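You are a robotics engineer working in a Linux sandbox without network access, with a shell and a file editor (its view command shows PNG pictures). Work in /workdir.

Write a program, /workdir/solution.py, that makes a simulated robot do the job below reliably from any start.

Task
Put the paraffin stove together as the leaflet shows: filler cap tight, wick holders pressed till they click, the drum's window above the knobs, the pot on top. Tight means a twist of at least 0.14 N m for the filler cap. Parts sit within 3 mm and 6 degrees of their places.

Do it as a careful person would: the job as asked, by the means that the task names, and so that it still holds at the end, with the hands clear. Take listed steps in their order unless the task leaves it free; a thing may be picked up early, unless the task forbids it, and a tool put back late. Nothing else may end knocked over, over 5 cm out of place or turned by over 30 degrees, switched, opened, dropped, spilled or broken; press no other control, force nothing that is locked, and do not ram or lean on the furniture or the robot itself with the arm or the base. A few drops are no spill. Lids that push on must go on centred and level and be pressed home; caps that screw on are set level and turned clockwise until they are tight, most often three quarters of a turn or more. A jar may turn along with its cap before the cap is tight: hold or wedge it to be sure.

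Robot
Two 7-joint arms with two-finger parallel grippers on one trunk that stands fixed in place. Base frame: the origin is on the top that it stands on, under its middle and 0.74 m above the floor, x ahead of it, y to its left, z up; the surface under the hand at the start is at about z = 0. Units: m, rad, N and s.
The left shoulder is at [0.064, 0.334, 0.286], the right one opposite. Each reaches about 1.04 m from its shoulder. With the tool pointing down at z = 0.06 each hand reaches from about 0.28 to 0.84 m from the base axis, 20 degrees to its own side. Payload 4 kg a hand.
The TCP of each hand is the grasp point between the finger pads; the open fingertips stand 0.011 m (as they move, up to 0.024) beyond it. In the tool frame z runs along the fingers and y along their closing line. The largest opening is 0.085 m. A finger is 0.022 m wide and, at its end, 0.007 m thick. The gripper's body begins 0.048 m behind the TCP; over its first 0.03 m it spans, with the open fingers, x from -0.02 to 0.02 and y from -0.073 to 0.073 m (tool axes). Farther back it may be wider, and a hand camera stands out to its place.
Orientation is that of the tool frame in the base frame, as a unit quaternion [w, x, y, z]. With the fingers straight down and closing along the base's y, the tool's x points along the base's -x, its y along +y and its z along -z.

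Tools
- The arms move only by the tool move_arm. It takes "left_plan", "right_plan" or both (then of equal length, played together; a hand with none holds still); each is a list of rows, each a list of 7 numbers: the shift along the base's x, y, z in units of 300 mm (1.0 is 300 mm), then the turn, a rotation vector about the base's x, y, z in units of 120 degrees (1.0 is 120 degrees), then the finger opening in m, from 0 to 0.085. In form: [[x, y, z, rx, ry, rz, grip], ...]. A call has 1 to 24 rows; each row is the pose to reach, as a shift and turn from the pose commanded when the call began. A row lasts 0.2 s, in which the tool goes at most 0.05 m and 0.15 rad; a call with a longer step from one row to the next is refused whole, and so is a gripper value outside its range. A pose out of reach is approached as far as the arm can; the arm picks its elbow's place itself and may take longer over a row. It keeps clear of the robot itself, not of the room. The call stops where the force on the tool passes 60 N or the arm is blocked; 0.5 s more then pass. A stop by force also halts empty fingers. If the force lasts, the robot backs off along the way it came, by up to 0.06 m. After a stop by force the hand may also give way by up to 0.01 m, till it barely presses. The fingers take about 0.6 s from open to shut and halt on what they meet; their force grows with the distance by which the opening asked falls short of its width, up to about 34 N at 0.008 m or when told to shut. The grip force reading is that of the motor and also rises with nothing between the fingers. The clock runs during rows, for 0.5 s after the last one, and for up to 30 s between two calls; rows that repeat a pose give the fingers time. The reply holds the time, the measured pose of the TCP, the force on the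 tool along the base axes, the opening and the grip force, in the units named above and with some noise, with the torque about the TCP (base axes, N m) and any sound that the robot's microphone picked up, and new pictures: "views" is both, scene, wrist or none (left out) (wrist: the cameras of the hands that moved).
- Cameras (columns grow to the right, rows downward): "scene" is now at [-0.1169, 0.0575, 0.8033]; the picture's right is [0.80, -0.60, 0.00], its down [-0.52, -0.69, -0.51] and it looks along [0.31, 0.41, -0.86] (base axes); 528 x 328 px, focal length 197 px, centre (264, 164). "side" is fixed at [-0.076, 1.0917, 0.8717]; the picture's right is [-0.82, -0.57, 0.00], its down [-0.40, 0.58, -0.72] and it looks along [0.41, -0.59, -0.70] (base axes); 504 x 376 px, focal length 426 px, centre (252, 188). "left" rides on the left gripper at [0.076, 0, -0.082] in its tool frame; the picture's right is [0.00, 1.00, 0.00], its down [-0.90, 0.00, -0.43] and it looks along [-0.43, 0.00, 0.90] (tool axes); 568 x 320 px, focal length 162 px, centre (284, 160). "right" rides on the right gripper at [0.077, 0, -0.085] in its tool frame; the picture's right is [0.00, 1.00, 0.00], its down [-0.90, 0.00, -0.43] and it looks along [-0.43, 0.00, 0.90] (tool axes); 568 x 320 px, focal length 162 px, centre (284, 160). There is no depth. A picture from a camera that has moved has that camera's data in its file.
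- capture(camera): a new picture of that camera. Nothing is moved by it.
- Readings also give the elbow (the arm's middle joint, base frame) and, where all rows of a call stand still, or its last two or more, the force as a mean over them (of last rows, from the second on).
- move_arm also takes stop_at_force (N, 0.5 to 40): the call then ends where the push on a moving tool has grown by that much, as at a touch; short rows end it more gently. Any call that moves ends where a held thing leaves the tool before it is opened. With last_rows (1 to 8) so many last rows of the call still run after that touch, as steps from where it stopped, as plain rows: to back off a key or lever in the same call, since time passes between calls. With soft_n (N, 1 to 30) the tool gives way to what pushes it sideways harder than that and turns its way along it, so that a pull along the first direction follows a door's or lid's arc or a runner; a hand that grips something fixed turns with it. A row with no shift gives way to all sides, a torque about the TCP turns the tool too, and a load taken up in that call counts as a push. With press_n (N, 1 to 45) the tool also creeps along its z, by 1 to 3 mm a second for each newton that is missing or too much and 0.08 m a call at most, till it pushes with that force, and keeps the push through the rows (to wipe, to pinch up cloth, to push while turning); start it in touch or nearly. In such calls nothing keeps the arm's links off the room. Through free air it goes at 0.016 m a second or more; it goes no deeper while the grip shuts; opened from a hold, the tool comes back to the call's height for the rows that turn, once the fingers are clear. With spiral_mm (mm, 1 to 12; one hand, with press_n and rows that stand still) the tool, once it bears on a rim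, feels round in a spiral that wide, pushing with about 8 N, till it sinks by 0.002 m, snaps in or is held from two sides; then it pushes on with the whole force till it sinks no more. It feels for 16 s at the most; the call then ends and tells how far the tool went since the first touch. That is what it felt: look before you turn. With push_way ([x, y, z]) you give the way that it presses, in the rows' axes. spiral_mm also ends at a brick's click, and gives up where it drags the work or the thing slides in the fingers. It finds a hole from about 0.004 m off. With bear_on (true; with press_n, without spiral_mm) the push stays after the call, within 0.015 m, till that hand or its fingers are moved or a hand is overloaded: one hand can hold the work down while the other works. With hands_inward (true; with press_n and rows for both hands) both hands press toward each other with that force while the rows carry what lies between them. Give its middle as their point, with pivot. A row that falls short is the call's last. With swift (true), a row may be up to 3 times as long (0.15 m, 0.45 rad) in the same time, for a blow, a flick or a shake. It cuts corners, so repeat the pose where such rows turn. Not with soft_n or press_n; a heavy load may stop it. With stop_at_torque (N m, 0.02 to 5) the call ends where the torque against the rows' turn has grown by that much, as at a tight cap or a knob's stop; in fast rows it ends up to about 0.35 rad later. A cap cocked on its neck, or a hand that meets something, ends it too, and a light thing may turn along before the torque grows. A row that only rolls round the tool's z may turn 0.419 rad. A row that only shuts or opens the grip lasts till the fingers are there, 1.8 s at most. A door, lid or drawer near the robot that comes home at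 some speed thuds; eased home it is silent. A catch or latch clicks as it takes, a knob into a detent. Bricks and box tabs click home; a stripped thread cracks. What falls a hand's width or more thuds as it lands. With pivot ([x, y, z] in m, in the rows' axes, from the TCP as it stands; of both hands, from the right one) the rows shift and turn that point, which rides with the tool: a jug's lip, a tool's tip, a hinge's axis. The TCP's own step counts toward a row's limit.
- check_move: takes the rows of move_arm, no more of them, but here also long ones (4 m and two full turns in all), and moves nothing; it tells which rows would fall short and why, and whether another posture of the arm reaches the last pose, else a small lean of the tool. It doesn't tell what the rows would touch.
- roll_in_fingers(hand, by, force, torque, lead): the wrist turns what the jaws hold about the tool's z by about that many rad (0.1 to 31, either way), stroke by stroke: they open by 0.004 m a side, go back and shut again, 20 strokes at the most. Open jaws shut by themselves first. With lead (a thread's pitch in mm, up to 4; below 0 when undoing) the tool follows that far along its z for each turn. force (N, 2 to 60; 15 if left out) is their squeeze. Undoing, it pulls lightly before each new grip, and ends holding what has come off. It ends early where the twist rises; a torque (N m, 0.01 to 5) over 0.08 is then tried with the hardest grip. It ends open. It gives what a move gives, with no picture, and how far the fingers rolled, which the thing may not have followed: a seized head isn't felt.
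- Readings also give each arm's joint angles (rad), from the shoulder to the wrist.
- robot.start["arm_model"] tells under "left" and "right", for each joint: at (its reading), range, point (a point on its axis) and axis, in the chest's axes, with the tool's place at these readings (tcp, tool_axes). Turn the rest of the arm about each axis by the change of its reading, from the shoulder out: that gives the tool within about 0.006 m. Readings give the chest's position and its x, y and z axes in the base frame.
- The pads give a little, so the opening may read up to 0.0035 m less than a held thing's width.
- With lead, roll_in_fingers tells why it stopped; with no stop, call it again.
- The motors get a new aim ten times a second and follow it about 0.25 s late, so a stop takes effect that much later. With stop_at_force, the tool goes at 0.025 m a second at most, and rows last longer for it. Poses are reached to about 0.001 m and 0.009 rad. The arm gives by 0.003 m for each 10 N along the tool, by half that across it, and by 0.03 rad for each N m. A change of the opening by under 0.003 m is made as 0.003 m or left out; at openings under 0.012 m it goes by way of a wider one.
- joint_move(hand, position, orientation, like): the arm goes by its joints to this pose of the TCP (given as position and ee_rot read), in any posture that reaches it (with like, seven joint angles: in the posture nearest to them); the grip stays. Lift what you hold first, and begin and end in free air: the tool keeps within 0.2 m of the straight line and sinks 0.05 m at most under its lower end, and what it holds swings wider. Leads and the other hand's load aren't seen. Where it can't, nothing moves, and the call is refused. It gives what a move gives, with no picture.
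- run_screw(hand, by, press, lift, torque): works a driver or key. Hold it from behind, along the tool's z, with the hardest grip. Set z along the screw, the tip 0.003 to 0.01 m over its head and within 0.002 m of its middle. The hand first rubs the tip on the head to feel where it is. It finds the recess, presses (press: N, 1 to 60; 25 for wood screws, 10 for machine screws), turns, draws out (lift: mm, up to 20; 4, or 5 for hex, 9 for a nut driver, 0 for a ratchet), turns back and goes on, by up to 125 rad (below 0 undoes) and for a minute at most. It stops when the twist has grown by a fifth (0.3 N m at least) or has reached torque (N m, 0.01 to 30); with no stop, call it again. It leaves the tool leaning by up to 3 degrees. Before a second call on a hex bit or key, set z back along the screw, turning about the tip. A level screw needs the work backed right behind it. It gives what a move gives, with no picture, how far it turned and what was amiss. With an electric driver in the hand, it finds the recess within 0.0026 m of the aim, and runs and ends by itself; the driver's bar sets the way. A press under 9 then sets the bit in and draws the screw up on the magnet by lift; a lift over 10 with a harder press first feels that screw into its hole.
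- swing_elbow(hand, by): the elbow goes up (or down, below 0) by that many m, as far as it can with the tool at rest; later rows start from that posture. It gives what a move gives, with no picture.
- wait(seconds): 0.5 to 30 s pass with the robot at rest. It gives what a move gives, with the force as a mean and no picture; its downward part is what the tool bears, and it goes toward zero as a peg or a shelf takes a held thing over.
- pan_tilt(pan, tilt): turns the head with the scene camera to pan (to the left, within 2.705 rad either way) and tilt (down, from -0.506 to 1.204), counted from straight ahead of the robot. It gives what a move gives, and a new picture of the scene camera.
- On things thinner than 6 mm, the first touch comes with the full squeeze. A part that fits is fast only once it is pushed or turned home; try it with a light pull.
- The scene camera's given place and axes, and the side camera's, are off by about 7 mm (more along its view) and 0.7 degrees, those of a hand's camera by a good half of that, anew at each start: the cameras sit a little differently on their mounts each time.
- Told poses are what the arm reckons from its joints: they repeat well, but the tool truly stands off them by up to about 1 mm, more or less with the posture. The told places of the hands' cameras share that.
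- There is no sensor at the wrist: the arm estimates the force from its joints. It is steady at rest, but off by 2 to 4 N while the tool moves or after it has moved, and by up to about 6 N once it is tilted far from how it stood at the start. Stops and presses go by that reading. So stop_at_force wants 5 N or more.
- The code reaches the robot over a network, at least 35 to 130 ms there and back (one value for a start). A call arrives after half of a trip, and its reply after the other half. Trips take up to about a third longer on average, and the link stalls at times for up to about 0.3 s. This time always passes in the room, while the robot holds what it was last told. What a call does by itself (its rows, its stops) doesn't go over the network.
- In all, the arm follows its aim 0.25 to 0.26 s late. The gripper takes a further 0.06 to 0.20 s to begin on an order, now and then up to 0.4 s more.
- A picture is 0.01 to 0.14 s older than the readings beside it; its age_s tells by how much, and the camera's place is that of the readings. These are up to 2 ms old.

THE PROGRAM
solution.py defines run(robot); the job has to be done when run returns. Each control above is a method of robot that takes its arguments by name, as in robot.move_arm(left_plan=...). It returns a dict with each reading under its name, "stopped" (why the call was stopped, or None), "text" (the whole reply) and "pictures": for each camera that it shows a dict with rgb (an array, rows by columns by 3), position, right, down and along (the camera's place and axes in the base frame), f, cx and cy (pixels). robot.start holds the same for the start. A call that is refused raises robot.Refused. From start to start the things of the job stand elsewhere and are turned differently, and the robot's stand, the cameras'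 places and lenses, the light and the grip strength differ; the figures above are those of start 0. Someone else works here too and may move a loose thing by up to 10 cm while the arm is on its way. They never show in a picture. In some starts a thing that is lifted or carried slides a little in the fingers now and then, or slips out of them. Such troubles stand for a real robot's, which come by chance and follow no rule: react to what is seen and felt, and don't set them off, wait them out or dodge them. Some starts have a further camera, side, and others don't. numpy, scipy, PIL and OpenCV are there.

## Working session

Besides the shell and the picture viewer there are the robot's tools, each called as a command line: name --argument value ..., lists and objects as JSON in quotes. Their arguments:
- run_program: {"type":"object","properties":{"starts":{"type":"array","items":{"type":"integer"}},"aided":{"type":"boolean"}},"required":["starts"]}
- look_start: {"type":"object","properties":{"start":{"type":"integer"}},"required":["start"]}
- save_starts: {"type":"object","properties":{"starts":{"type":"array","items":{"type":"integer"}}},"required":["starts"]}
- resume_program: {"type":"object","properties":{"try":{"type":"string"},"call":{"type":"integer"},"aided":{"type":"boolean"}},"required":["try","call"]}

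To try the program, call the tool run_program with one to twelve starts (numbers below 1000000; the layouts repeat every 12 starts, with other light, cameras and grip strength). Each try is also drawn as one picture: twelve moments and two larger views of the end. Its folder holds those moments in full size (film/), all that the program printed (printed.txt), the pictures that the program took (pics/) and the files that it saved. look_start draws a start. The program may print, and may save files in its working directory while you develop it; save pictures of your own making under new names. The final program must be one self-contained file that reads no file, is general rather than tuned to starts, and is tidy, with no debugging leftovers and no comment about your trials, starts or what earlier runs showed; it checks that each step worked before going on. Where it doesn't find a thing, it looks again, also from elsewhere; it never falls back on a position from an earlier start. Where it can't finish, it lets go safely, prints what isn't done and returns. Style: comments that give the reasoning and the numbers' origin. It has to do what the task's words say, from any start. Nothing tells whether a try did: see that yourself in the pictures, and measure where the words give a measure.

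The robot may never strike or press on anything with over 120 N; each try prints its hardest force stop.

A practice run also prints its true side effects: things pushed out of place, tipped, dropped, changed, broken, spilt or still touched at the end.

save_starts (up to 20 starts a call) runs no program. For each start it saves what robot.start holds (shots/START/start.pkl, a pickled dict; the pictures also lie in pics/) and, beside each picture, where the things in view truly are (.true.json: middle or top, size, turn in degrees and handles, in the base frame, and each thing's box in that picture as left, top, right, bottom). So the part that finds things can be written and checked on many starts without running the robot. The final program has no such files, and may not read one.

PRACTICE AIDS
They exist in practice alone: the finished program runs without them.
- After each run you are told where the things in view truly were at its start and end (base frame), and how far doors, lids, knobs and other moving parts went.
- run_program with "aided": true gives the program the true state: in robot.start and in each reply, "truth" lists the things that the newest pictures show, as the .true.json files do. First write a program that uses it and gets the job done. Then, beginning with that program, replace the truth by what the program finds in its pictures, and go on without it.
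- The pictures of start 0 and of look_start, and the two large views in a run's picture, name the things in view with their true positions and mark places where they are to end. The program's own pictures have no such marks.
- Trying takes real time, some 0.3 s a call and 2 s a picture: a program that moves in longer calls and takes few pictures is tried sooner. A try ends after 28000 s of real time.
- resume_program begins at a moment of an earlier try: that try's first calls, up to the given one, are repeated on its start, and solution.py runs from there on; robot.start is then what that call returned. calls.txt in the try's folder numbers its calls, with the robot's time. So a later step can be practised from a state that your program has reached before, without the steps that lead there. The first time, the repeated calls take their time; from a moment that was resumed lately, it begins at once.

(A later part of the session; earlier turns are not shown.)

```bash
cd /workdir; cat src/b_arm.py
```

```text
# ---------------------------------------------------------------- arms

UPPER_ARM, FOREARM, HAND = 0.421, 0.3145, 0.3095      # from robot.start["arm_model"]
OPEN = 0.085        # the fingers' largest opening
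HOVER = 0.065       # so far over its grasp the fingers are clear of any part
ROW_SHIFT, ROW_TURN = 0.04, 0.12        # four fifths of what move_arm allows a row
YAWS = rad(np.arange(0, 360, 10))


def facing(yaw, lean):
    """The tool pointing down, camera toward -x, leant about its closing line, then turned.

    A lean below zero lifts the camera over what the fingers hold.
    """
    return upright((0, 0, 0), yaw) @ pose(turn=(0, np.pi - lean, 0))


def raised(T, height):
    T = np.array(T)
    T[..., 2, 3] += height
    return T


def turned_by(axes, *angles):
    """Rotation matrices for arrays of angles about the moving axes."""
    matrices = Rotation.from_euler(axes, np.reshape(angles, (len(axes), -1)).T).as_matrix()
    return matrices.reshape(np.shape(angles[0]) + (3, 3))


def eased(length):
    """Shares of a way of so many full rows, with a soft start and end so that a load is not jerked."""
    n = int(np.ceil(length))
    steps = np.array([0.35, 0.7] + [1.0] * (n - 2) + [0.7, 0.35] if length > 0.6 else [1.0])
    return np.cumsum(steps) / steps.sum()


def line(a, b, step=ROW_SHIFT):
    """Poses on the straight way from a to b, a row apart."""
    shift, turn = b[:3, 3] - a[:3, 3], turn_of(b @ inv(a))
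    return [pose(a[:3, 3] + t * shift, t * turn) @ pose(turn=turn_of(a))
            for t in eased(max(norm(shift) / step, norm(turn) / ROW_TURN))]


def hand_points(gap):
    """Points over the fingers, the palm, the camera and the wrist, in the tool frame."""
    camera = [((0.035, -0.03, -0.125), (0.105, 0.03, -0.066))]      # a box round its told place
    points = []
    for low, high in np.vstack([finger_boxes(gap), camera]):
        box = grid(*[np.linspace(a, b, 2 + int((b - a) / 0.018)) for a, b in zip(low, high)])
        points.append(box[((box == low) | (box == high))[:, :2].any(1) | (box[:, 2] == high[2])])
    ring = 0.047 * radial(np.arange(10) * np.pi / 5)
    return np.vstack(points + [ring - z * UP for z in np.linspace(0.13, HAND + 0.04, 7)])


def body_points(thing):
    """Points round a thing's foot, middle and top, in its own frame."""
    ring = thing.shape.radius * radial(np.arange(16) * np.pi / 8)
    return np.vstack([k * ring + z * thing.shape.height * UP for k, z in ((0.5, 0), (1, 0), (1, 0.5), (1, 1))])


class Hand:
    """One arm: its readings, its camera's mount, a model of its reach and its moves."""

    def __init__(self, robot, name):
        start = robot.start
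        self.robot, self.name = robot, name
        self.side = 1 if name == "right" else -1
        self.mirror = np.where(np.arange(7) % 2, 1, self.side)      # the left arm's odd joints count the other way
        self.shoulder = np.add(start["arm_model"][name]["point"][1], start["chest position"])
        self.read(start)
        self.mount = inv(self.pose) @ told_pose(start["pictures"][name])
        self.calibrated = False
        self.order, self.held = OPEN, None      # the opening last asked for; the thing in the fingers
        self.parking = self.easy(-self.side * rad(60), 0.45)        # out to its own side

    def easy(self, azimuth, reach):
        """A tool pose so far from the shoulder, over everything on the table and with the wrist untwisted."""
        return pose(self.shoulder * [1, 1, 0] + reach * radial(azimuth) + 0.36 * UP) @ facing(azimuth + np.pi, 0)

    def read(self, reply):
        w, x, y, z = reply[self.name + "_ee_rot"]
        self.pose = pose(reply[self.name + "_position"], Rotation.from_quat([x, y, z, w]).as_rotvec())
        self.gap, self.torque = reply[self.name + "_finger_gap"], reply[self.name + "_ft_torque"][2]
        self.joints, self.elbow = np.array(reply[self.name + "_joint angles"]), reply[self.name + "_elbow"]
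        self.reply = reply

    def call(self, tool, **arguments):
        try:
            return getattr(self.robot, tool)(**arguments)
        except self.robot.Refused as refusal:
            raise Trouble(f"{tool} was refused: {refusal}") from refusal

    def view(self):
        return View(self.call("capture", camera=self.name)["pictures"][self.name], self)

    def posture(self, T):
        """The elbow, the wrist and the joint angles for tool poses, with the elbow as high as it goes."""
        wrist = T[..., :3, 3] - HAND * T[..., :3, 2]
        v = wrist - self.shoulder
        reach, azimuth = norm(v, axis=-1), np.arctan2(v[..., 1], v[..., 0])
        stoop = np.arccos(v[..., 2] / reach) - np.arccos(
            np.clip((UPPER_ARM ** 2 + reach ** 2 - FOREARM ** 2) / (2 * UPPER_ARM * reach), -1, 1))
        upper = UPPER_ARM * turned_by("ZY", azimuth, stoop)[..., 2]
        dip = np.arctan2(((v - upper) * radial(azimuth)).sum(-1), (v - upper)[..., 2])
        R = np.swapaxes(turned_by("ZY", azimuth, dip), -1, -2) @ T[..., :3, :3]     # the tool on the forearm
        roll, twist = np.arctan2(R[..., 1, 2], R[..., 0, 2]), np.arctan2(R[..., 2, 1], R[..., 2, 0])
        bend = np.arccos(np.clip(R[..., 2, 2], -1, 1))
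        joints = [azimuth, stoop, 0 * stoop, (dip - stoop) % (2 * np.pi), -roll, bend, twist]
        return self.shoulder + upper, wrist, np.stack(joints, -1) * self.mirror

    def forward(self, joints):
        """The tool poses for joint angles of that posture."""
        azimuth, stoop, _, flex, roll, bend, twist = (joints * self.mirror).T
        upper, forearm = turned_by("ZY", azimuth, stoop), turned_by("ZY", azimuth, stoop + flex)
        T = np.tile(np.eye(4), (len(joints), 1, 1))
        T[:, :3, :3] = forearm @ turned_by("ZYZ", -roll, bend, np.pi - twist)
        T[:, :3, 3] = self.shoulder + UPPER_ARM * upper[..., 2] + FOREARM * forearm[..., 2] + HAND * T[:, :3, 2]
        return T

    def sweep(self, a, b, hump):
        """Poses from a to b at an even rate in all joints, which keeps in their ranges; `hump` raises the middle."""
        ends = self.posture(np.array([a, b]))[2]
        ends[0, 6] = self.side * self.twist() + wrap(ends[0, 6] - self.side * self.twist())

        def poses(t):
            return raised(self.forward(ends[0] + t[:, None] * (ends[1] - ends[0])), hump * np.sin(np.pi * t))

        t = np.linspace(0, 1, 41)
        fine = poses(t)
        turns = Rotation.from_matrix((fine[1:] @ inv(fine[:-1]))[:, :3, :3]).magnitude()
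        shifts = norm(np.diff(fine[:, :3, 3], axis=0), axis=1)
        rows = np.r_[0, np.cumsum(np.maximum(shifts / ROW_SHIFT, turns / ROW_TURN))]
        return poses(np.interp(eased(rows[-1]) * rows[-1], rows, t))

    def twist(self, T=None):
        """The wrist's twist, 0 with the camera outward, for tool poses; or now, as the last joint stands."""
        if T is not None:
            return self.side * self.posture(T)[2][..., 6]
        joint = self.side * self.joints[6]
        return joint + wrap(self.twist(self.pose) - joint)

    def strain(self, T):
        """How near tool poses come to the arm's limits: 0 at ease, about 9 at the last usable pose.

        By the joints' ranges the wrist can be 0.244 to 0.735 m from the shoulder, bend by 2.04
        and twist by 3.05 rad.  If it gets straight, or bends far to the side, it may flip over.
        With the first joint at 1.76 rad it has to squeeze past the mast.
        """
        _, wrist, joints = self.posture(T)
        reach, (roll, bend, twist) = norm(wrist - self.shoulder, axis=-1), joints[..., 4:].T
        excess = [(reach - 0.69) / 0.01, (0.285 - reach) / 0.01, (bend - 1.65) / 0.1, (0.3 - bend) / 0.08,
                  (np.abs(roll) - 1.0) / 0.17, (np.abs(twist) - 2.0) / 0.25, (joints[..., 0] - 1.52) / 0.1]
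        return (np.maximum(excess, 0) ** 2).sum(0) + 0.05 * twist ** 2

    def raise_elbow(self):
        """Rows let the elbow drift aside; near the shoulder that would wind the first joint up to its end."""
        if self.posture(self.pose)[0][2] - self.elbow[2] > 0.005:
            before = self.joints  #DEV
            self.read(self.call("swing_elbow", hand=self.name, by=0.4))
            log("swing", np.round(before, 1), np.round(self.joints, 1), np.round(self.posture(self.pose)[2], 1), quiet=True)  #DEV

    def wound_up(self):
        """Whether the joints are so far off the planned posture that they will not come back by themselves."""
        return np.abs(wrap(self.joints - self.posture(self.pose)[2])).max() > 1.4

    def unwind(self):
        """Rises, and goes by the joints to the planned posture at the parking place, or just higher up."""
        log("UNWIND", np.round(self.joints, 1), np.round(self.posture(self.pose)[2], 1))  #DEV
        self.rise(np.clip(0.4 - self.pose[2, 3], 0, 0.25))
        for goal in (self.parking, raised(self.pose, 0.05)):
            x, y, z, w = Rotation.from_matrix(goal[:3, :3]).as_quat()
            if self.wound_up() and self.pose[2, 3] > 0.2:       # the tool may sink by 0.05 m on that way
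                with suppress(Trouble):
                    self.read(self.call("joint_move", hand=self.name, position=goal[:3, 3].tolist(),
                                        orientation=[w, x, y, z], like=self.posture(goal)[2].tolist()))
        log("  now", np.round(self.joints, 1), np.round(self.posture(self.pose)[2], 1))  #DEV

    def rows(self, poses):
        """The rows of move_arm for poses: it counts from the present pose, in units of 0.3 m and 120 degrees."""
        return [[*((T[:3, 3] - self.pose[:3, 3]) / 0.3).tolist(),
                 *(turn_of(T @ inv(self.pose)) / rad(120)).tolist(), float(self.order)] for T in poses]

    def reaches(self, T):
        reply = self.call("check_move", **{self.name + "_plan": self.rows([T])})
        return self.name + " hand would fall short" not in reply

    def move(self, poses, gap=None, rest=1, **options):
        """Goes through the poses, in calls of up to 24 rows; returns why it was stopped, if it was.

        The last pose is repeated `rest` times, as the arm follows late.  Fingers that have shut
        to half their load's width have lost it.
        """
        self.order = self.order if gap is None else gap
        poses = list(poses)
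        while poses:
            turns = np.cumsum([norm(turn_of(b @ inv(a))) for a, b in zip([self.pose] + poses, poses)])
            n = max(1, min(24 - rest, int(np.sum(turns < 2.2))))      # in longer turns the elbow drifts too far
            chunk, poses = poses[:n], poses[n:]
            self.read(self.call("move_arm", **{self.name + "_plan": self.rows(chunk + chunk[-1:] * rest)}, **options))
            log_move(self, chunk[-1], options)  #DEV
            if self.held and self.gap < 0.5 * GRIPS[self.held.kind].width:
                part, self.held = self.held, None
                part.attach(None)
                part.pose = upright(part.place * [1, 1, 0], yaw_of(part.pose))
                raise Trouble(f"the {part.kind} slipped out of the fingers")
            if self.reply["stopped"] or poses and norm(self.pose[:3, 3] - chunk[-1][:3, 3]) > 0.008:
                return self.reply["stopped"] or "the arm fell short"
            if poses:
                self.raise_elbow()
        return None

    def grip(self, gap):
        self.move([self.pose], gap, rest=0)

    def rise(self, height=HOVER, step=ROW_SHIFT):
        self.move(line(self.pose, raised(self.pose, height), step))

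    def shift(self, goal):
        """Goes straight to a pose.  A second go takes out what friction, or a press before, left over."""
        self.move(line(self.pose, goal))
        if 0.0007 < norm(self.pose[:3, 3] - goal[:3, 3]) < 0.02:
            self.move([goal])
        if norm(self.pose[:3, 3] - goal[:3, 3]) > 0.008:
            raise Trouble(f"the {self.name} hand did not get where it was sent")

    def lower(self, goal):
        """Goes gently toward a pose till it touches; returns the height left.

        The force reading wanders by up to 6 N in motion, so a touch is 12 N.
        """
        self.move(line(self.pose, goal, 0.005), stop_at_force=12)
        return self.pose[2, 3] - goal[2, 3]


# ---------------------------------------------------------------- planning

class Room:
    """The things, what else stands on the table, and what poses and ways cost among them."""

    CELL, CORNER, SIZE = 0.01, np.array([-0.5, -1.2, 0.0]), (181, 241, 41)     # a map of all that the arms reach
    TALLEST = 0.30      # what is not seen to be free counts as a little taller than the leaflet

    def __init__(self, hands):
        self.hands, self.things, self.failures = hands, [], []
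        self.heights, self.bare = np.full(self.SIZE[:2], self.TALLEST), np.zeros(self.SIZE[:2], bool)
        self.cells = grid(*map(np.arange, self.SIZE[:2]), [0]).reshape(*self.SIZE[:2], 3) * self.CELL + self.CORNER
        self.carve([])

    def carve(self, views):
        """Lowers the height map wherever a picture shows table or tray behind it, and notes the bare table."""
        for view in views:
            ground = np.maximum(view.colour("table"), view.colour("tray"))
            ground = cv2.morphologyEx(ground, cv2.MORPH_CLOSE, np.ones((3, 3)))
            # The erosion allows for the camera's error; the leaflet's drawings take up to 3 % of a picture.
            _, labels, stats, _ = cv2.connectedComponentsWithStats(cv2.erode(ground, np.ones((5, 5))).astype(np.uint8))
            ground = np.float32((labels > 0) & (stats[labels, cv2.CC_STAT_AREA] > 0.05 * ground.size))
            self.bare |= sample(ground * view.colour("table"), view.project(self.cells)) > 0.5
            for z in np.arange(0, self.TALLEST, 0.02):
                free = sample(ground, view.project(self.cells + z * UP)) > 0.5
                self.heights[free] = np.minimum(self.heights[free], z)
        for thing in self.things:       # these have their own models, and will move
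            if thing.parent is None:
                at_foot = apply(inv(thing.pose), self.cells + (thing.place[2] + 0.004) * UP)
                self.heights[(thing.shape.distance(at_foot) < 0.05) | (norm(at_foot, axis=-1) < 0.07)] = 0
        solid = np.arange(self.SIZE[2]) * self.CELL < self.heights[..., None] - 0.015
        self.gaps = distance_transform_edt(~solid).astype(np.float32) * self.CELL - self.CELL

    def patches(self, material, height, size, views, count, stray=False):
        """The middles of the largest patches of a material, of about that size, on a level plane.

        A `stray` part can only lie where the ground was seen to be free, and is none of the known things.
        """
        plane, hits, seen = self.cells + height * UP, 0, 0.5
        for view in views:
            pixels = view.project(plane)
            hit = sample(view.colour(material), pixels)
            if stray:
                hit *= self.heights < 0.03
                hit[hit > 0] *= view.shows(plane[hit > 0], self.things)
            hits, seen = hits + hit, seen + sample(view.open, pixels)
        cover = cv2.GaussianBlur(hits / seen, (0, 0), size / 3 / self.CELL)
        peaks = (cover == cv2.dilate(cover, np.ones((2 * round(size / 2 / self.CELL) + 1,) * 2))) & (cover > 0.1)
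        return plane[peaks][np.argsort(-cover[peaks])][:count]

    def clearings(self, near):
        """The four best spots on the bare table to set a part down: 0.1 m of room is worth 0.5 m of way.

        A leaning hand has no use for over 0.15 m of room, and can't work within 0.25 m of a shoulder or the mast.
        """
        room = distance_transform_edt(cv2.medianBlur(np.uint8(self.bare), 3)) * self.CELL
        for thing in self.things:
            room = np.minimum(room, thing.shape.distance(apply(inv(thing.pose), self.cells + 0.02 * UP)))
        for post in [np.zeros(3)] + [hand.shoulder for hand in self.hands]:
            room *= norm((self.cells - post)[..., :2], axis=-1) > 0.25
        score = np.minimum(room, 0.15) - 0.2 * norm(self.cells - near, axis=-1)
        peaks = (score == cv2.dilate(score, np.ones((15, 15)))) & (room > 0.045)
        return self.cells[peaks][np.argsort(-score[peaks])][:4]

    def posts(self, hand, parked):
        """What this hand must keep off of the robot, as (end, end, radius): mast, shoulders and the other arm."""
        posts = [(np.zeros(3), 0.9 * UP, 0.04)]
        for h in self.hands:
            posts.append((h.shoulder * [1, 1, 0], h.shoulder, 0.055))
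            if h is not hand:
                T = h.parking if parked else h.pose
                elbow, wrist = h.posture(T)[:2]
                posts += [(h.shoulder, elbow, 0.06), (elbow, wrist, 0.08), (wrist, T[:3, 3], 0.12)]
        return posts

    def clearance(self, hand, poses, own, skip=None, parked=True):
        """For each tool pose, the least distance of its points `own` from anything but `skip`."""
        points = np.einsum("nij,pj->npi", poses[:, :3, :3], own) + poses[:, None, :3, 3]
        index = np.clip(np.round((points - self.CORNER) / self.CELL).astype(int), 0, np.array(self.SIZE) - 1)
        gaps = np.minimum(self.gaps[index[..., 0], index[..., 1], index[..., 2]], points[..., 2] - 0.002)
        for thing in self.things:
            if thing is not skip and not isinstance(thing.parent, Hand):
                local = apply(inv(thing.pose), points)
                near = norm(local - thing.shape.height / 2 * UP, axis=-1) < thing.shape.radius + 0.08
                gaps[near] = np.minimum(gaps[near], thing.shape.distance(local[near]))
        elbow, wrist = hand.posture(poses)[:2]
        forearm = elbow[:, None] + np.linspace(0, 1, 5)[:, None] * (wrist - elbow)[:, None]
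        least = gaps.min(1)
        for a, b, radius in self.posts(hand, parked):
            for some, girth in ((points[:, ::2], 0.0), (forearm, 0.045)):
                t = np.clip((some - a) @ (b - a) / ((b - a) @ (b - a)), 0, 1)
                least = np.minimum(least, norm(some - a - t[..., None] * (b - a), axis=-1).min(1) - radius - girth)
        return least

    def cost(self, hand, poses, gap, lift=0.0, want=0.012, skip=None):
        """What tool poses cost that are reached from `lift` above; over about 12 they are no good.

        That is the arm's strain, and up to 12 more as the clearance shrinks from `want` to nothing.
        """
        flat = poses.reshape(-1, 4, 4)
        cost = np.maximum(hand.strain(flat), hand.strain(raised(flat, lift)))
        for name, T in self.failures:       # what failed is tried again only for want of anything else
            alike = (norm(flat[:, :2, 3] - T[:2, 3], axis=1) < 0.03) & (norm(flat - T, axis=(1, 2)) < 0.5)
            cost += 4 * alike * (name == hand.name)
        usable = cost < 25
        if usable.any():
            gaps = np.min([self.clearance(hand, raised(flat[usable], z), hand_points(gap), skip) for z in {0, lift}], 0)
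            cost[usable] += (3.5 * np.maximum(1 - gaps / want, 0)) ** 2 + 30 * (gaps < 0)
        return np.where(usable, cost, cost + 100).reshape(poses.shape[:-2])

    def way(self, hand, start, goal, own, needed):
        """The cost and the poses of a way up, across and down, as low as is safe.

        It costs 50 if the points `own` come nearer to anything than is `needed`.
        """
        ends, best = np.array([start, goal]), None
        for cruise in (0, 0.15, 0.175, 0.20, 0.24, 0.28, 0.32, 0.36, 0.41):
            first, last = (raised(T, max(cruise - T[2, 3], 0)) for T in ends)
            climb = first[2, 3] - start[2, 3] + last[2, 3] - goal[2, 3]
            for hump in (0, 0.05, 0.12):
                cost = 6 * climb + 14 * hump
                if cruise and not climb or best and best[0] < cost:
                    continue
                poses = np.vstack([[first], hand.sweep(first, last, hump)[:-1], [last]])
                cost += max(hand.strain(poses).max() - hand.strain(ends).max(), 0)
                least = self.clearance(hand, poses, own, parked=False).min()
                cost += (3.5 * max(1 - least / 0.03, 0)) ** 2 + 50 * (least < needed)
                # A long way had better pass over drum and pot (0.116 m), wherever someone may have put them.
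                lowest = (poses[:, 2, :3] @ own.T + poses[:, 2, 3:]).min()
                cost += 2 * (norm((start - goal)[:2, 3]) > 0.12 and lowest < 0.125)
                if best is None or cost < best[0]:
                    legs = [line(a, b) if norm(a - b) > 1e-6 else [] for a, b in ((start, first), (last, goal))]
                    best = cost, legs[0] + list(poses[1:]) + legs[1]
                    info = cruise, hump, round(float(least), 3), round(float(hand.strain(poses).max()), 1), len(best[1])  #DEV
        log("route", hand.name, round(float(best[0]), 1), info, quiet=best[0] < 4)  #DEV
        return best

    def route(self, hand, goal, gap):
        """Poses to the goal.  Where the wrist would swing into the mast, it goes round by an easy pose."""
        own = hand_points(gap)
        if hand.held:
            own = np.vstack([own, apply(hand.held.local, body_points(hand.held))])
        # Where the hand stands close to something already, it only must not get closer.
        needed = min(0.003, self.clearance(hand, hand.pose[None], own, parked=False)[0] - 0.002)
        cost, poses = self.way(hand, hand.pose, goal, own, needed)
        for via in (hand.easy(azimuth, reach) for reach in (0.25, 0.4) for azimuth in rad([0, -45, 45])):
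            if cost > 20 and hand.strain(via) < 4:
                there, on = self.way(hand, hand.pose, via, own, needed), self.way(hand, via, goal, own, needed)
                if there[0] + on[0] < cost:
                    cost, poses = there[0] + on[0], there[1] + on[1]
        if cost > 50:
            self.failures.append((hand.name, goal))
            raise Trouble(f"there is no free way for the {hand.name} hand")
        return poses

    def go(self, hand, goal, gap=None):
        """Takes the hand to a pose in free air, and leaves the arm in the planned posture."""
        hand.raise_elbow()
        for _ in range(2):
            if hand.wound_up():
                hand.unwind()
            stopped = hand.move(self.route(hand, goal, gap or hand.gap), gap)
            hand.raise_elbow()
            if not hand.wound_up():
                break
        if stopped or norm(hand.pose[:3, 3] - goal[:3, 3]) > 0.01 or norm(turn_of(hand.pose @ inv(goal))) > 0.08:
            self.failures.append((hand.name, goal))
            raise Trouble(f"the {hand.name} hand did not get where it was sent ({stopped or 'it fell short'})")

    def lookout(self, hand, target, distance, way=-UP, twist=None):
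        """The cost (over 100: none will do) and the tool pose from which the camera best sees a target.

        It is to look along `way`, with the wrist near that `twist`, or else near its present one.
        """
        poses = np.array([facing(yaw, lean) for lean in rad(np.arange(-50, 41, 10)) for yaw in YAWS])
        # The target is to lie 19 degrees above the picture's middle, clear of the fingers.
        ray = poses[:, :3, :3] @ hand.mount[:3, :3] @ [0, -0.33, 0.944]
        poses[:, :3, 3] = target - distance * ray - poses[:, :3, :3] @ hand.mount[:3, 3]
        cost = self.cost(hand, poses, OPEN, want=0.035)
        cost += 100 * (cost > 8) + (np.arccos(np.clip(ray @ way, -1, 1)) / 0.3) ** 2
        turned = hand.twist(poses) - (hand.twist() if twist is None else twist)
        cost += (0.1 if twist is None else 1.0) * turned ** 2
        return cost.min(), poses[cost.argmin()]
```

```bash
cd /workdir; sed -n 1,390p src/c_job.py
```

```text
# ---------------------------------------------------------------- the job

class Grip:
    """How a part is taken and seated.

    The grasp point lies `height` over its foot, `aside` of its axis and `lead` beyond the TCP.
    The fingers read `width` on it and come with `opening`.  Its foot meets what it goes on
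    at the height `entry` over the table, and is home at `seat`.
    """

    def __init__(self, height, lead, width, opening, entry, seat, aside=0.0):
        self.height, self.lead, self.width, self.opening = height, lead, width, opening
        self.entry, self.seat, self.aside = entry, seat, aside
        self.loose = width + 0.016      # the opening that lets go of it

    def poses(self, leans, lying=False):
        """Tool poses in the part's frame, by (side and lean, yaw).

        On a part that lies, the fingertips keep their half width (0.011 m) off the floor.
        """
        lead = max(self.lead, finger_tip(self.width) + 0.011 - self.width / 2) if lying else self.lead
        return np.array([[pose(self.height * UP) @ facing(yaw, lean) @ pose((0, side, -lead)) for yaw in YAWS]
                         for side in {self.aside, -self.aside} for lean in leans])


# These follow from the shapes above; the widths are up to 0.001 m less, as the pads give.
GRIPS = {
    "wick holder": Grip(0.022, 0.011, 0.031, 0.055, 0.078, 0.050),
    "filler cap": Grip(0.013, 0.0175, 0.0324, 0.054, 0.072, 0.067),     # it then screws down by 0.005
    "flame cap": Grip(0.040, 0.006, 0.0404, 0.064, 0.086, 0.055),
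    "drum": Grip(0.095, 0.010, 0.003, 0.030, 0.0605, 0.050, aside=0.068),       # pinched by its wall
    "grate": Grip(0.014, 0.0125, 0.053, 0.072, 0.160, 0.151),       # the fingers wedge between its spokes
    "pot": Grip(0.084, 0.010, 0.053, 0.085, 0.173, 0.173),
}
SPINS = np.array([upright((0, 0, 0), yaw) for yaw in YAWS])
LEANS = rad([0, -10, -20, -30, -40, 10, 20])        # farther that way the camera would come down on the part
# The filler cap sinks by 0.002 m a turn, so its 0.005 m of thread take just under two and a half turns.
PITCH, THREAD = 0.002 / (2 * np.pi), rad(890)
TIGHT = 0.2         # N m: the task's 0.14, and some more for the reading's error
# The leaflet has the filler cap and the wick holders in one step; the task names the cap first.
STEPS = ([("filler cap", NECK)] + [(kind, tube) for kind in ("wick holder", "flame cap") for tube in TUBES]
         + [(kind, np.zeros(3)) for kind in ("drum", "grate", "pot")])
TOPPLERS = ("filler cap", "wick holder", "flame cap", "pot")        # drum and grate are too wide to fall over
ONLY = None  #DEV


def slant(T):
    """What leaning tool poses cost: 1 at 18 degrees; at 7 sideways, since the fingers come straight down."""
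    return (np.arccos(np.clip(-T[..., 2, 2], -1, 1)) / rad(18)) ** 2 + (T[..., 2, 1] / rad(7)) ** 2


class Job:
    """What is known of the stove and its parts, and the steps that put it together."""

    def __init__(self, robot):
        self.robot = robot
        self.hands = [Hand(robot, name) for name in ("left", "right")]
        self.room = Room(self.hands)
        self.things = self.room.things
        self.tank, self.hand, self.overviews = None, None, []
        self.trays, self.missing = [], [Thing(kind, np.eye(4)) for kind, _ in STEPS]
        self.screwed = 0.0      # how far the filler cap has been turned
        self.window_seen = False

    # ------------------------------------------------ looking

    def park(self, hand):
        if norm(hand.pose[:3, 3] - hand.parking[:3, 3]) > 0.02:
            self.room.go(hand, hand.parking, OPEN)

    def use(self, hand):
        """Makes a hand the working one; the other gets out of its way."""
        if self.hand not in (None, hand):
            self.park(self.hand)
        self.hand = hand
        if not hand.calibrated:
            self.calibrate(hand)

    def look(self, target, distance, **wishes):
        """A view of the target from the working hand, by the best pose that the arm gets to."""
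        for _ in range(3):
            cost, T = self.room.lookout(self.hand, target, distance, **wishes)
            log("look", np.round(target, 3), distance, round(float(cost), 1), quiet=cost < 6)  #DEV
            if cost > 100:
                break
            try:
                self.room.go(self.hand, T, OPEN)
                return self.hand.view()
            except Trouble:     # thrice, which bars that pose: there are plenty of others to look from
                self.room.failures += 3 * [(self.hand.name, T)]
        raise Trouble("the hand can't get to where it would see")

    def head_view(self, pan):
        return View(self.hands[0].call("pan_tilt", pan=float(pan), tilt=1.0)["pictures"]["scene"])

    def calibrate(self, hand):
        """Finds how the camera really sits on the hand; it is told only to about 0.01 m.

        The tank stands still while the hand turns and sinks over it, so only one
        mount makes five views agree.  If they can't agree within 2.5 pixels, the tank
        was moved, and the older views are dropped.
        """
        tank, told = self.tank, hand.mount
        marks = np.vstack([0.06 * radial(rad([0, 90, 180, 270])), NECK, [[0, 0, 0.03]]]) + 0.05 * UP
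        marks[-1, 2] = top = max(t.place[2] + t.shape.height for t in riders(tank, self.things))
        seen, blind = [], 0

        def misses(x):
            hand.mount, tank.pose = told @ pose(x[:3], x[3:6]), upright((x[6], x[7], 0), x[8])
            errors = [(v.project(apply(tank.pose, marks)) - pixels).ravel() for v, pixels in seen]
            return np.hstack(errors + [30 * x[:6]])     # a slight pull toward the told mount

        for distance, twist in [(0.30, 0.0), (0.28, 1.7), (0.17, 1.7), (0.17, -1.7), (0.28, -1.7)] * 3:
            view = self.look(apply(tank.pose, np.array([0.025, 0, top - 0.02])), distance, twist=twist)
            if not find(tank, self.things, [view], tank.place, 0.2, sink=0.01):
                log("calibrate: tank not found"); show(view, [tank], self.things, "nocal")  #DEV
                blind += 1
                if blind > 2 + 2 * len(seen):
                    break
                continue
            fit(tank, self.things, [view], [0.004, 0.004, 0.01, 0.02, 0.02, 0.02])
            seen.append((view, view.project(apply(tank.pose, marks))))
            while True:
                result = least_squares(misses, np.r_[np.zeros(6), tank.place[:2], yaw_of(tank.pose)])
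                log("calibrate", len(seen), np.round(np.abs(result.fun).max(), 2), np.round(result.x, 4), quiet=np.abs(result.fun).max() < 1)  #DEV
                if np.abs(misses(result.x)).max() < 2.5 or len(seen) == 1:
                    break
                seen.pop(0)
            self.room.carve([view])
            if len(seen) == 5:
                views = [v for v, _ in seen]
                fit(tank, self.things, views, [0.004, 0.004, 0, 0, 0, 0.02], hand)
                log("mount", np.round(hand.mount[:3, 3], 4), round(support([tank], self.things, views), 2))  #DEV
                hand.calibrated = True
                self.overviews += views
                return
        hand.mount = told
        raise Trouble("the tank does not show clearly, or does not stand still")

    def look_round(self, near=None, wanted=None):
        """Looks for the missing parts till all, or the wanted one, are found.

        It looks at a place, on the trays, round the place and round the tank: each time from two
        sides and from 0.3 m, where a picture takes in a whole tray.  The hands change only where the
        working one can't get a view.
        """
        places = sorted(self.trays, key=lambda tray: 0 if near is None else norm(tray - near))
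        if near is not None:
            places = [near, *places, *(near + 0.2 * radial(rad([0, 120, 240, 60, 180, 300])))]
        for place in places + list(apply(self.tank.pose, 0.35 * radial(rad([0, 180, 60, 120, 240, 300])))):
            if not self.missing or wanted in self.things:
                return
            try:
                self.use(min(self.hands, key=lambda h: self.room.lookout(h, place, 0.3)[0] + 80 * (h is not self.hand)))
                views = [self.look(place, 0.3, twist=twist) for twist in (-0.9, 0.9)]
            except Trouble:
                continue
            absent = set()
            # Wide parts first: a small model may fit a piece of a larger part, but not the other way round.
            for part in sorted(self.missing, key=lambda part: -part.shape.radius):
                if part.kind not in absent and find(part, self.things + [part], views, place, 0.27):
                    self.missing.remove(part)
                    self.things.append(part)
                    part.home = part.place if part.home is None else part.home
                    log("found", part.kind, np.round(part.place, 3), round(support([part], self.things, views), 2), truth_error(part), quiet=truth_size(part) < 3)  #DEV
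                else:
                    absent.add(part.kind)
            if wanted and wanted.kind in TOPPLERS:
                self.look_fallen(wanted, views, place)
            self.room.carve(views)

    def examine(self, part):
        """Measures a part closely from three sides, as it may lean or lie; tells if it shows well.

        Patterns and folds of cloth can fit about 0.6 of a model that is free to lie in any way.
        """
        views = []
        for side in radial(rad([0, 120, 240])):
            with suppress(Trouble):
                views.append(self.look(part.middle, 0.17, way=unit(0.6 * side - UP)))
        seen = len(views) > 1 and find_fallen(part, self.things, views, part.middle)
        for v in views: show(v, [part], self.things, "examine")  #DEV
        log("examine", part.kind, seen, np.round(part.middle, 3), round(np.degrees(part.tilt)), round(support([part], self.things, views), 2), truth_error(part))  #DEV
        return seen and support([part], self.things, views) > 0.63

    def look_fallen(self, part, views, near):
        """Sees whether a part that was just found leans, or whether one that wasn't lies at a patch of its colour."""
        if part in self.things:
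            self.examine(part)
            return
        size = part.shape.radius
        spots = self.room.patches(MARKS[part.kind][0], TRAY_FLOOR + size, 2 * size, views, 30, stray=True)
        for spot in sorted(spots, key=lambda spot: norm(spot - near))[:4]:
            part.pose = pose(spot * [1, 1, 0])
            if find_fallen(part, self.things + [part], views, spot):
                self.things.append(part)
                if self.examine(part):
                    self.missing.remove(part)
                    return
                self.things.remove(part)

    def find_tank(self):
        """Looks with the head for teal at the height of the tank's top, and at each such patch with a hand.

        Returns the pictures that it took on the way.
        """
        views = [View(p, next((h for h in self.hands if h.name == name), None))
                 for name, p in self.robot.start["pictures"].items()]
        self.room.carve(views)
        for pans in ((-0.7, 0.7), (1.5, 0.5, -0.5, -1.5)):
            for hand in self.hands:
                self.park(hand)
            views += [self.head_view(pan) for pan in pans]
            self.room.carve(views)
            for place in self.room.patches("teal", 0.05, 0.18, views, 3):
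                self.tank = Thing("tank", upright(place * [1, 1, 0]))
                self.things[:] = [self.tank]
                hand = min(self.hands, key=lambda h: self.room.lookout(h, place, 0.3)[0] + norm(h.shoulder - place))
                try:
                    self.use(hand)
                    return views + self.overviews
                except Trouble as trouble:
                    print(f"At a teal patch: {trouble}.")
            self.things.clear()
            views = []
        raise Trouble("the tank was not found")

    def survey(self):
        """Finds the tank, the trays round it and the parts."""
        views = self.find_tank()
        spots = self.room.patches("tray", 0.0, 0.28, views, 4)
        self.trays = [spot for spot in spots if norm(spot - self.tank.place) < 0.7]
        log("trays", np.round(self.trays, 2)[:, :2].tolist())  #DEV
        self.look_round()
        show_map(self)  #DEV

    def track(self, thing, view):
        """Measures a standing thing anew, and whatever else the view shows to have been moved."""
        before = thing.pose  #DEV
        seen = follow(thing, self.things, [view])
        log("track" if seen else "LOST", thing.kind, np.round(thing.place, 3), "moved", np.round(1000 * (thing.place - before[:3, 3])[:2], 1), round(support(riders(thing, self.things), self.things, [view]), 2), truth_error(thing), quiet=seen and norm(thing.place - before[:3, 3]) < 0.002)  #DEV
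        show(view, [t for t in self.things if t is thing or t.parent is not None], self.things, thing.kind if seen else "lost")  #DEV
        for other in self.things:
            top = apply(other.pose, other.shape.height * UP + 0.02 * radial(rad([0, 120, 240])))
            if (other is not thing and other.parent is None and norm(view.eye - other.place) < 0.3
                    and view.shows(top, self.things).all() and not plausible(other, self.things, [view], 0.3)):
                before = other.pose
                if not (follow(other, self.things, [view]) and plausible(other, self.things, [view], 0.6)):
                    other.pose = before
                log("  other", other.kind, np.round(1000 * (other.place - before[:3, 3])[:2], 1), truth_error(other), quiet=norm(other.pose - before) < 1e-6)  #DEV
        return seen

    def seek(self, thing):
        """Looks for a thing that is not where it was, at last also with the other hand."""
        place = thing.place * [1, 1, 0]
        smaller = [t for t in self.things if t.parent is None and t.shape.radius < thing.shape.radius < 0.03]
        other = next(hand for hand in self.hands if hand is not self.hand)
        # A small part may have been taken for a still smaller one, so these are doubted too.
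        for hand, doubted in ((self.hand, [thing]), (self.hand, smaller), (other, [])):
            self.use(hand)
            if thing is self.tank:
                for offset in [np.zeros(3), *(0.15 * radial(rad([0, 120, 240])))]:
                    with suppress(Trouble):
                        if find(thing, self.things, [self.look(place + offset + 0.05 * UP, 0.3)], place, 0.2):
                            return
            else:
                self.missing += [t for t in self.things if t in doubted]
                self.things[:] = [t for t in self.things if t not in doubted]
                self.look_round(place, thing)
                if thing in self.things:
                    return
        raise Trouble(f"the {thing.kind} was not found")

    def find_window(self, drum, side):
        """Looks round the drum from a side on till its window shows, and shows squarely enough.

        One view finds the window within about 50 degrees.  Where the arm can't get round, the window
        is supposed in the unseen part of the wall; it is looked at again on the stove.  `square` is
        the cosine of the view to the window; 0.45 gives its turn to about a degree.
        """
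        views, sides, best = [], list(side + rad([0, 65, -65, 130, -130, 180])), 0
        while sides and len(views) < 9 and best < 0.45:
            side = sides.pop(0)
            target, way = drum.place + 0.07 * radial(side) + 0.06 * UP, unit(-radial(side) - 0.7 * UP)
            if views and self.room.lookout(self.hand, target, 0.17, way)[0] > 20:
                continue
            views.append(self.look(target, 0.17, way=way))
            if not self.track(drum.parent or drum, views[-1]):
                self.seek(drum.parent or drum)
                sides.insert(0, side)
                continue
            kept = drum.pose
            found = read_window(drum, self.things, views[-1:])
            window = yaw_of(drum.pose) - np.pi / 2
            square = found * radial(window) @ unit(views[-1].eye - drum.place - 0.07 * radial(window) - 0.05 * UP)
            if square > best:
                sides, best = sides if best else list(window + rad([30, -30, 0])), square
            elif best:
                drum.pose = kept
            else:
                read_window(drum, self.things, views)
            show(views[-1], [drum], self.things, "window"); log("window", found, round(float(square), 2), round(np.degrees(yaw_of(drum.pose)), 1), truth_error(drum))  #DEV
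        self.window_seen = best > 0

    # ------------------------------------------------ taking

    def seat(self, kind, where):
        """The pose in which a part is home, centred on what it goes over."""
        local = pose(where + GRIPS[kind].seat * UP)
        under = {"flame cap": "wick holder", "grate": "drum", "pot": "grate"}.get(kind)
        for rider in self.things:
            if rider.checked and rider.kind == under and norm(rider.local[:2, 3] - where[:2]) < 0.01:
                # Nothing centres the pot: it goes midway between the grate's middle and the tank's.
                local[:2, 3] = rider.local[:2, 3] / (2 if kind == "pot" else 1)
        return self.tank.pose @ local

    def berth(self, part):
        """The pose in which to stand a loose part: at its home, or nearer the tray's middle if something is there."""
        start = part.middle * [1, 1, 0] + TRAY_FLOOR * UP if part.home is None else part.home
        tray = min(self.trays, key=lambda tray: norm(tray - start), default=start)
        spots = np.linspace(start, [*tray[:2], start[2]], 20)
        others = [thing for thing in self.things if thing is not part]
        gaps = np.min([thing.shape.distance(apply(inv(thing.pose), spots + 0.01 * UP)) for thing in others], 0)
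        return pose(spots[np.minimum(gaps, part.shape.radius + 0.02).argmax()])

    def refuge(self, part, seat):
        """The pose in which to set a part down for now, such that its whole way to the seat costs least.

        That is upright in a clearing or, for a fallen part, at its berth.  If the hand has no room to
        take that aslant, or it is upside down, it is at first only laid in a clearing, pointing a handy way.
        """
        def priced(*way):
            poses, total = [part.pose, *way, seat], 0
            for start, goal in zip(poses, poses[1:]):
                part.pose = start
                total += self.plan(part, goal)[0]
            part.pose = poses[0]
            return -total, way[0]

        spots = [pose(spot) for spot in self.room.clearings(part.place)]
        options = [priced(spot) for spot in (spots + [self.berth(part)] if part.fallen or not spots else spots)]
        if part.fallen and best_of(options)[0] < -25:       # no way in two stages costs much less
            lying = pose((-part.shape.height / 2, 0, part.shape.radius), (0, np.pi / 2, 0))
            options += [priced(spot @ spin @ lying, spot) for spot in spots for spin in SPINS[::6]]
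        log("refuge", [round(-float(o[0])) for o in options], np.round(best_of(options)[1][:3, 2:].T, 2).tolist())  #DEV
        return best_of(options)[1]

    def plan(self, part, seat):
        """The cheapest (cost, hand, tool pose in the part's frame) to take a part and put it on its seat.

        Leaning, turning the wrist and changing hands cost a little, too.  A fallen part is taken
        aslant, so that the hand leans about as far one way to take it as the other way to set it down.
        """
        grip, period, leans = GRIPS[part.kind], PERIOD.get(part.kind, rad(10)), LEANS
        if part.fallen:
            leans = np.outer([-1, 1], (part.tilt + np.arccos(seat[2, 2])) / 2 + span(rad(30), rad(10))).ravel()
        grasps = grip.poses(leans, part.fallen)
        take, put = part.pose @ grasps, seat @ grasps
        barred = 1e3 * (np.abs(wrap(YAWS[:, None] - YAWS, period)) > 0.01)      # the turn that the part may get
        if part.kind == "grate":        # the fingers only fit between its spokes
            barred += 1e3 * (np.abs(wrap(YAWS, period)) > 0.01)
        options = []
        for hand in self.hands:
            cost = ((self.room.cost(hand, take, grip.opening, HOVER) + slant(take) / 2)[:, :, None]
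                    + (self.room.cost(hand, put, grip.width + 0.012, HOVER + 0.02, skip=part) + slant(put) / 2)[:, None]
                    + 0.15 * np.abs(hand.twist(take)[:, :, None] - hand.twist(put)[:, None, :])
                    + barred + 1.5 * (hand is not self.hand))
            row, yaw, _ = np.unravel_index(cost.argmin(), cost.shape)
            options.append((cost.min(), hand, grasps[row, yaw]))
        return min(options, key=lambda option: option[0])

    def approach(self, part, planner):
        """Brings open fingers round the part in stages, seeing at each that it still stands there.

        The stages are: hovering, just over the part, and round it.  The open fingers have 0.01 m of
        room a side, so a part that is found 0.005 m off is approached anew.  The planner gives
        (cost, hand, tool pose in the part's frame, ...); its last choice is returned.
        """
        grip, choice, stage = GRIPS[part.kind], None, 0
        for _ in range(16):
            if choice is None:
                choice = planner()
                cost, hand, grasp = choice[:3]
                log("plan", part.kind, hand.name, round(float(cost), 1), "lean", round(np.degrees(np.arccos(-grasp[2, 2]))), quiet=cost < 6)  #DEV
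                if cost > 45:
                    raise Blocked(f"neither hand can get at the {part.kind}")
                self.use(hand)
                self.room.go(hand, raised(part.pose @ grasp, HOVER), grip.opening)
```

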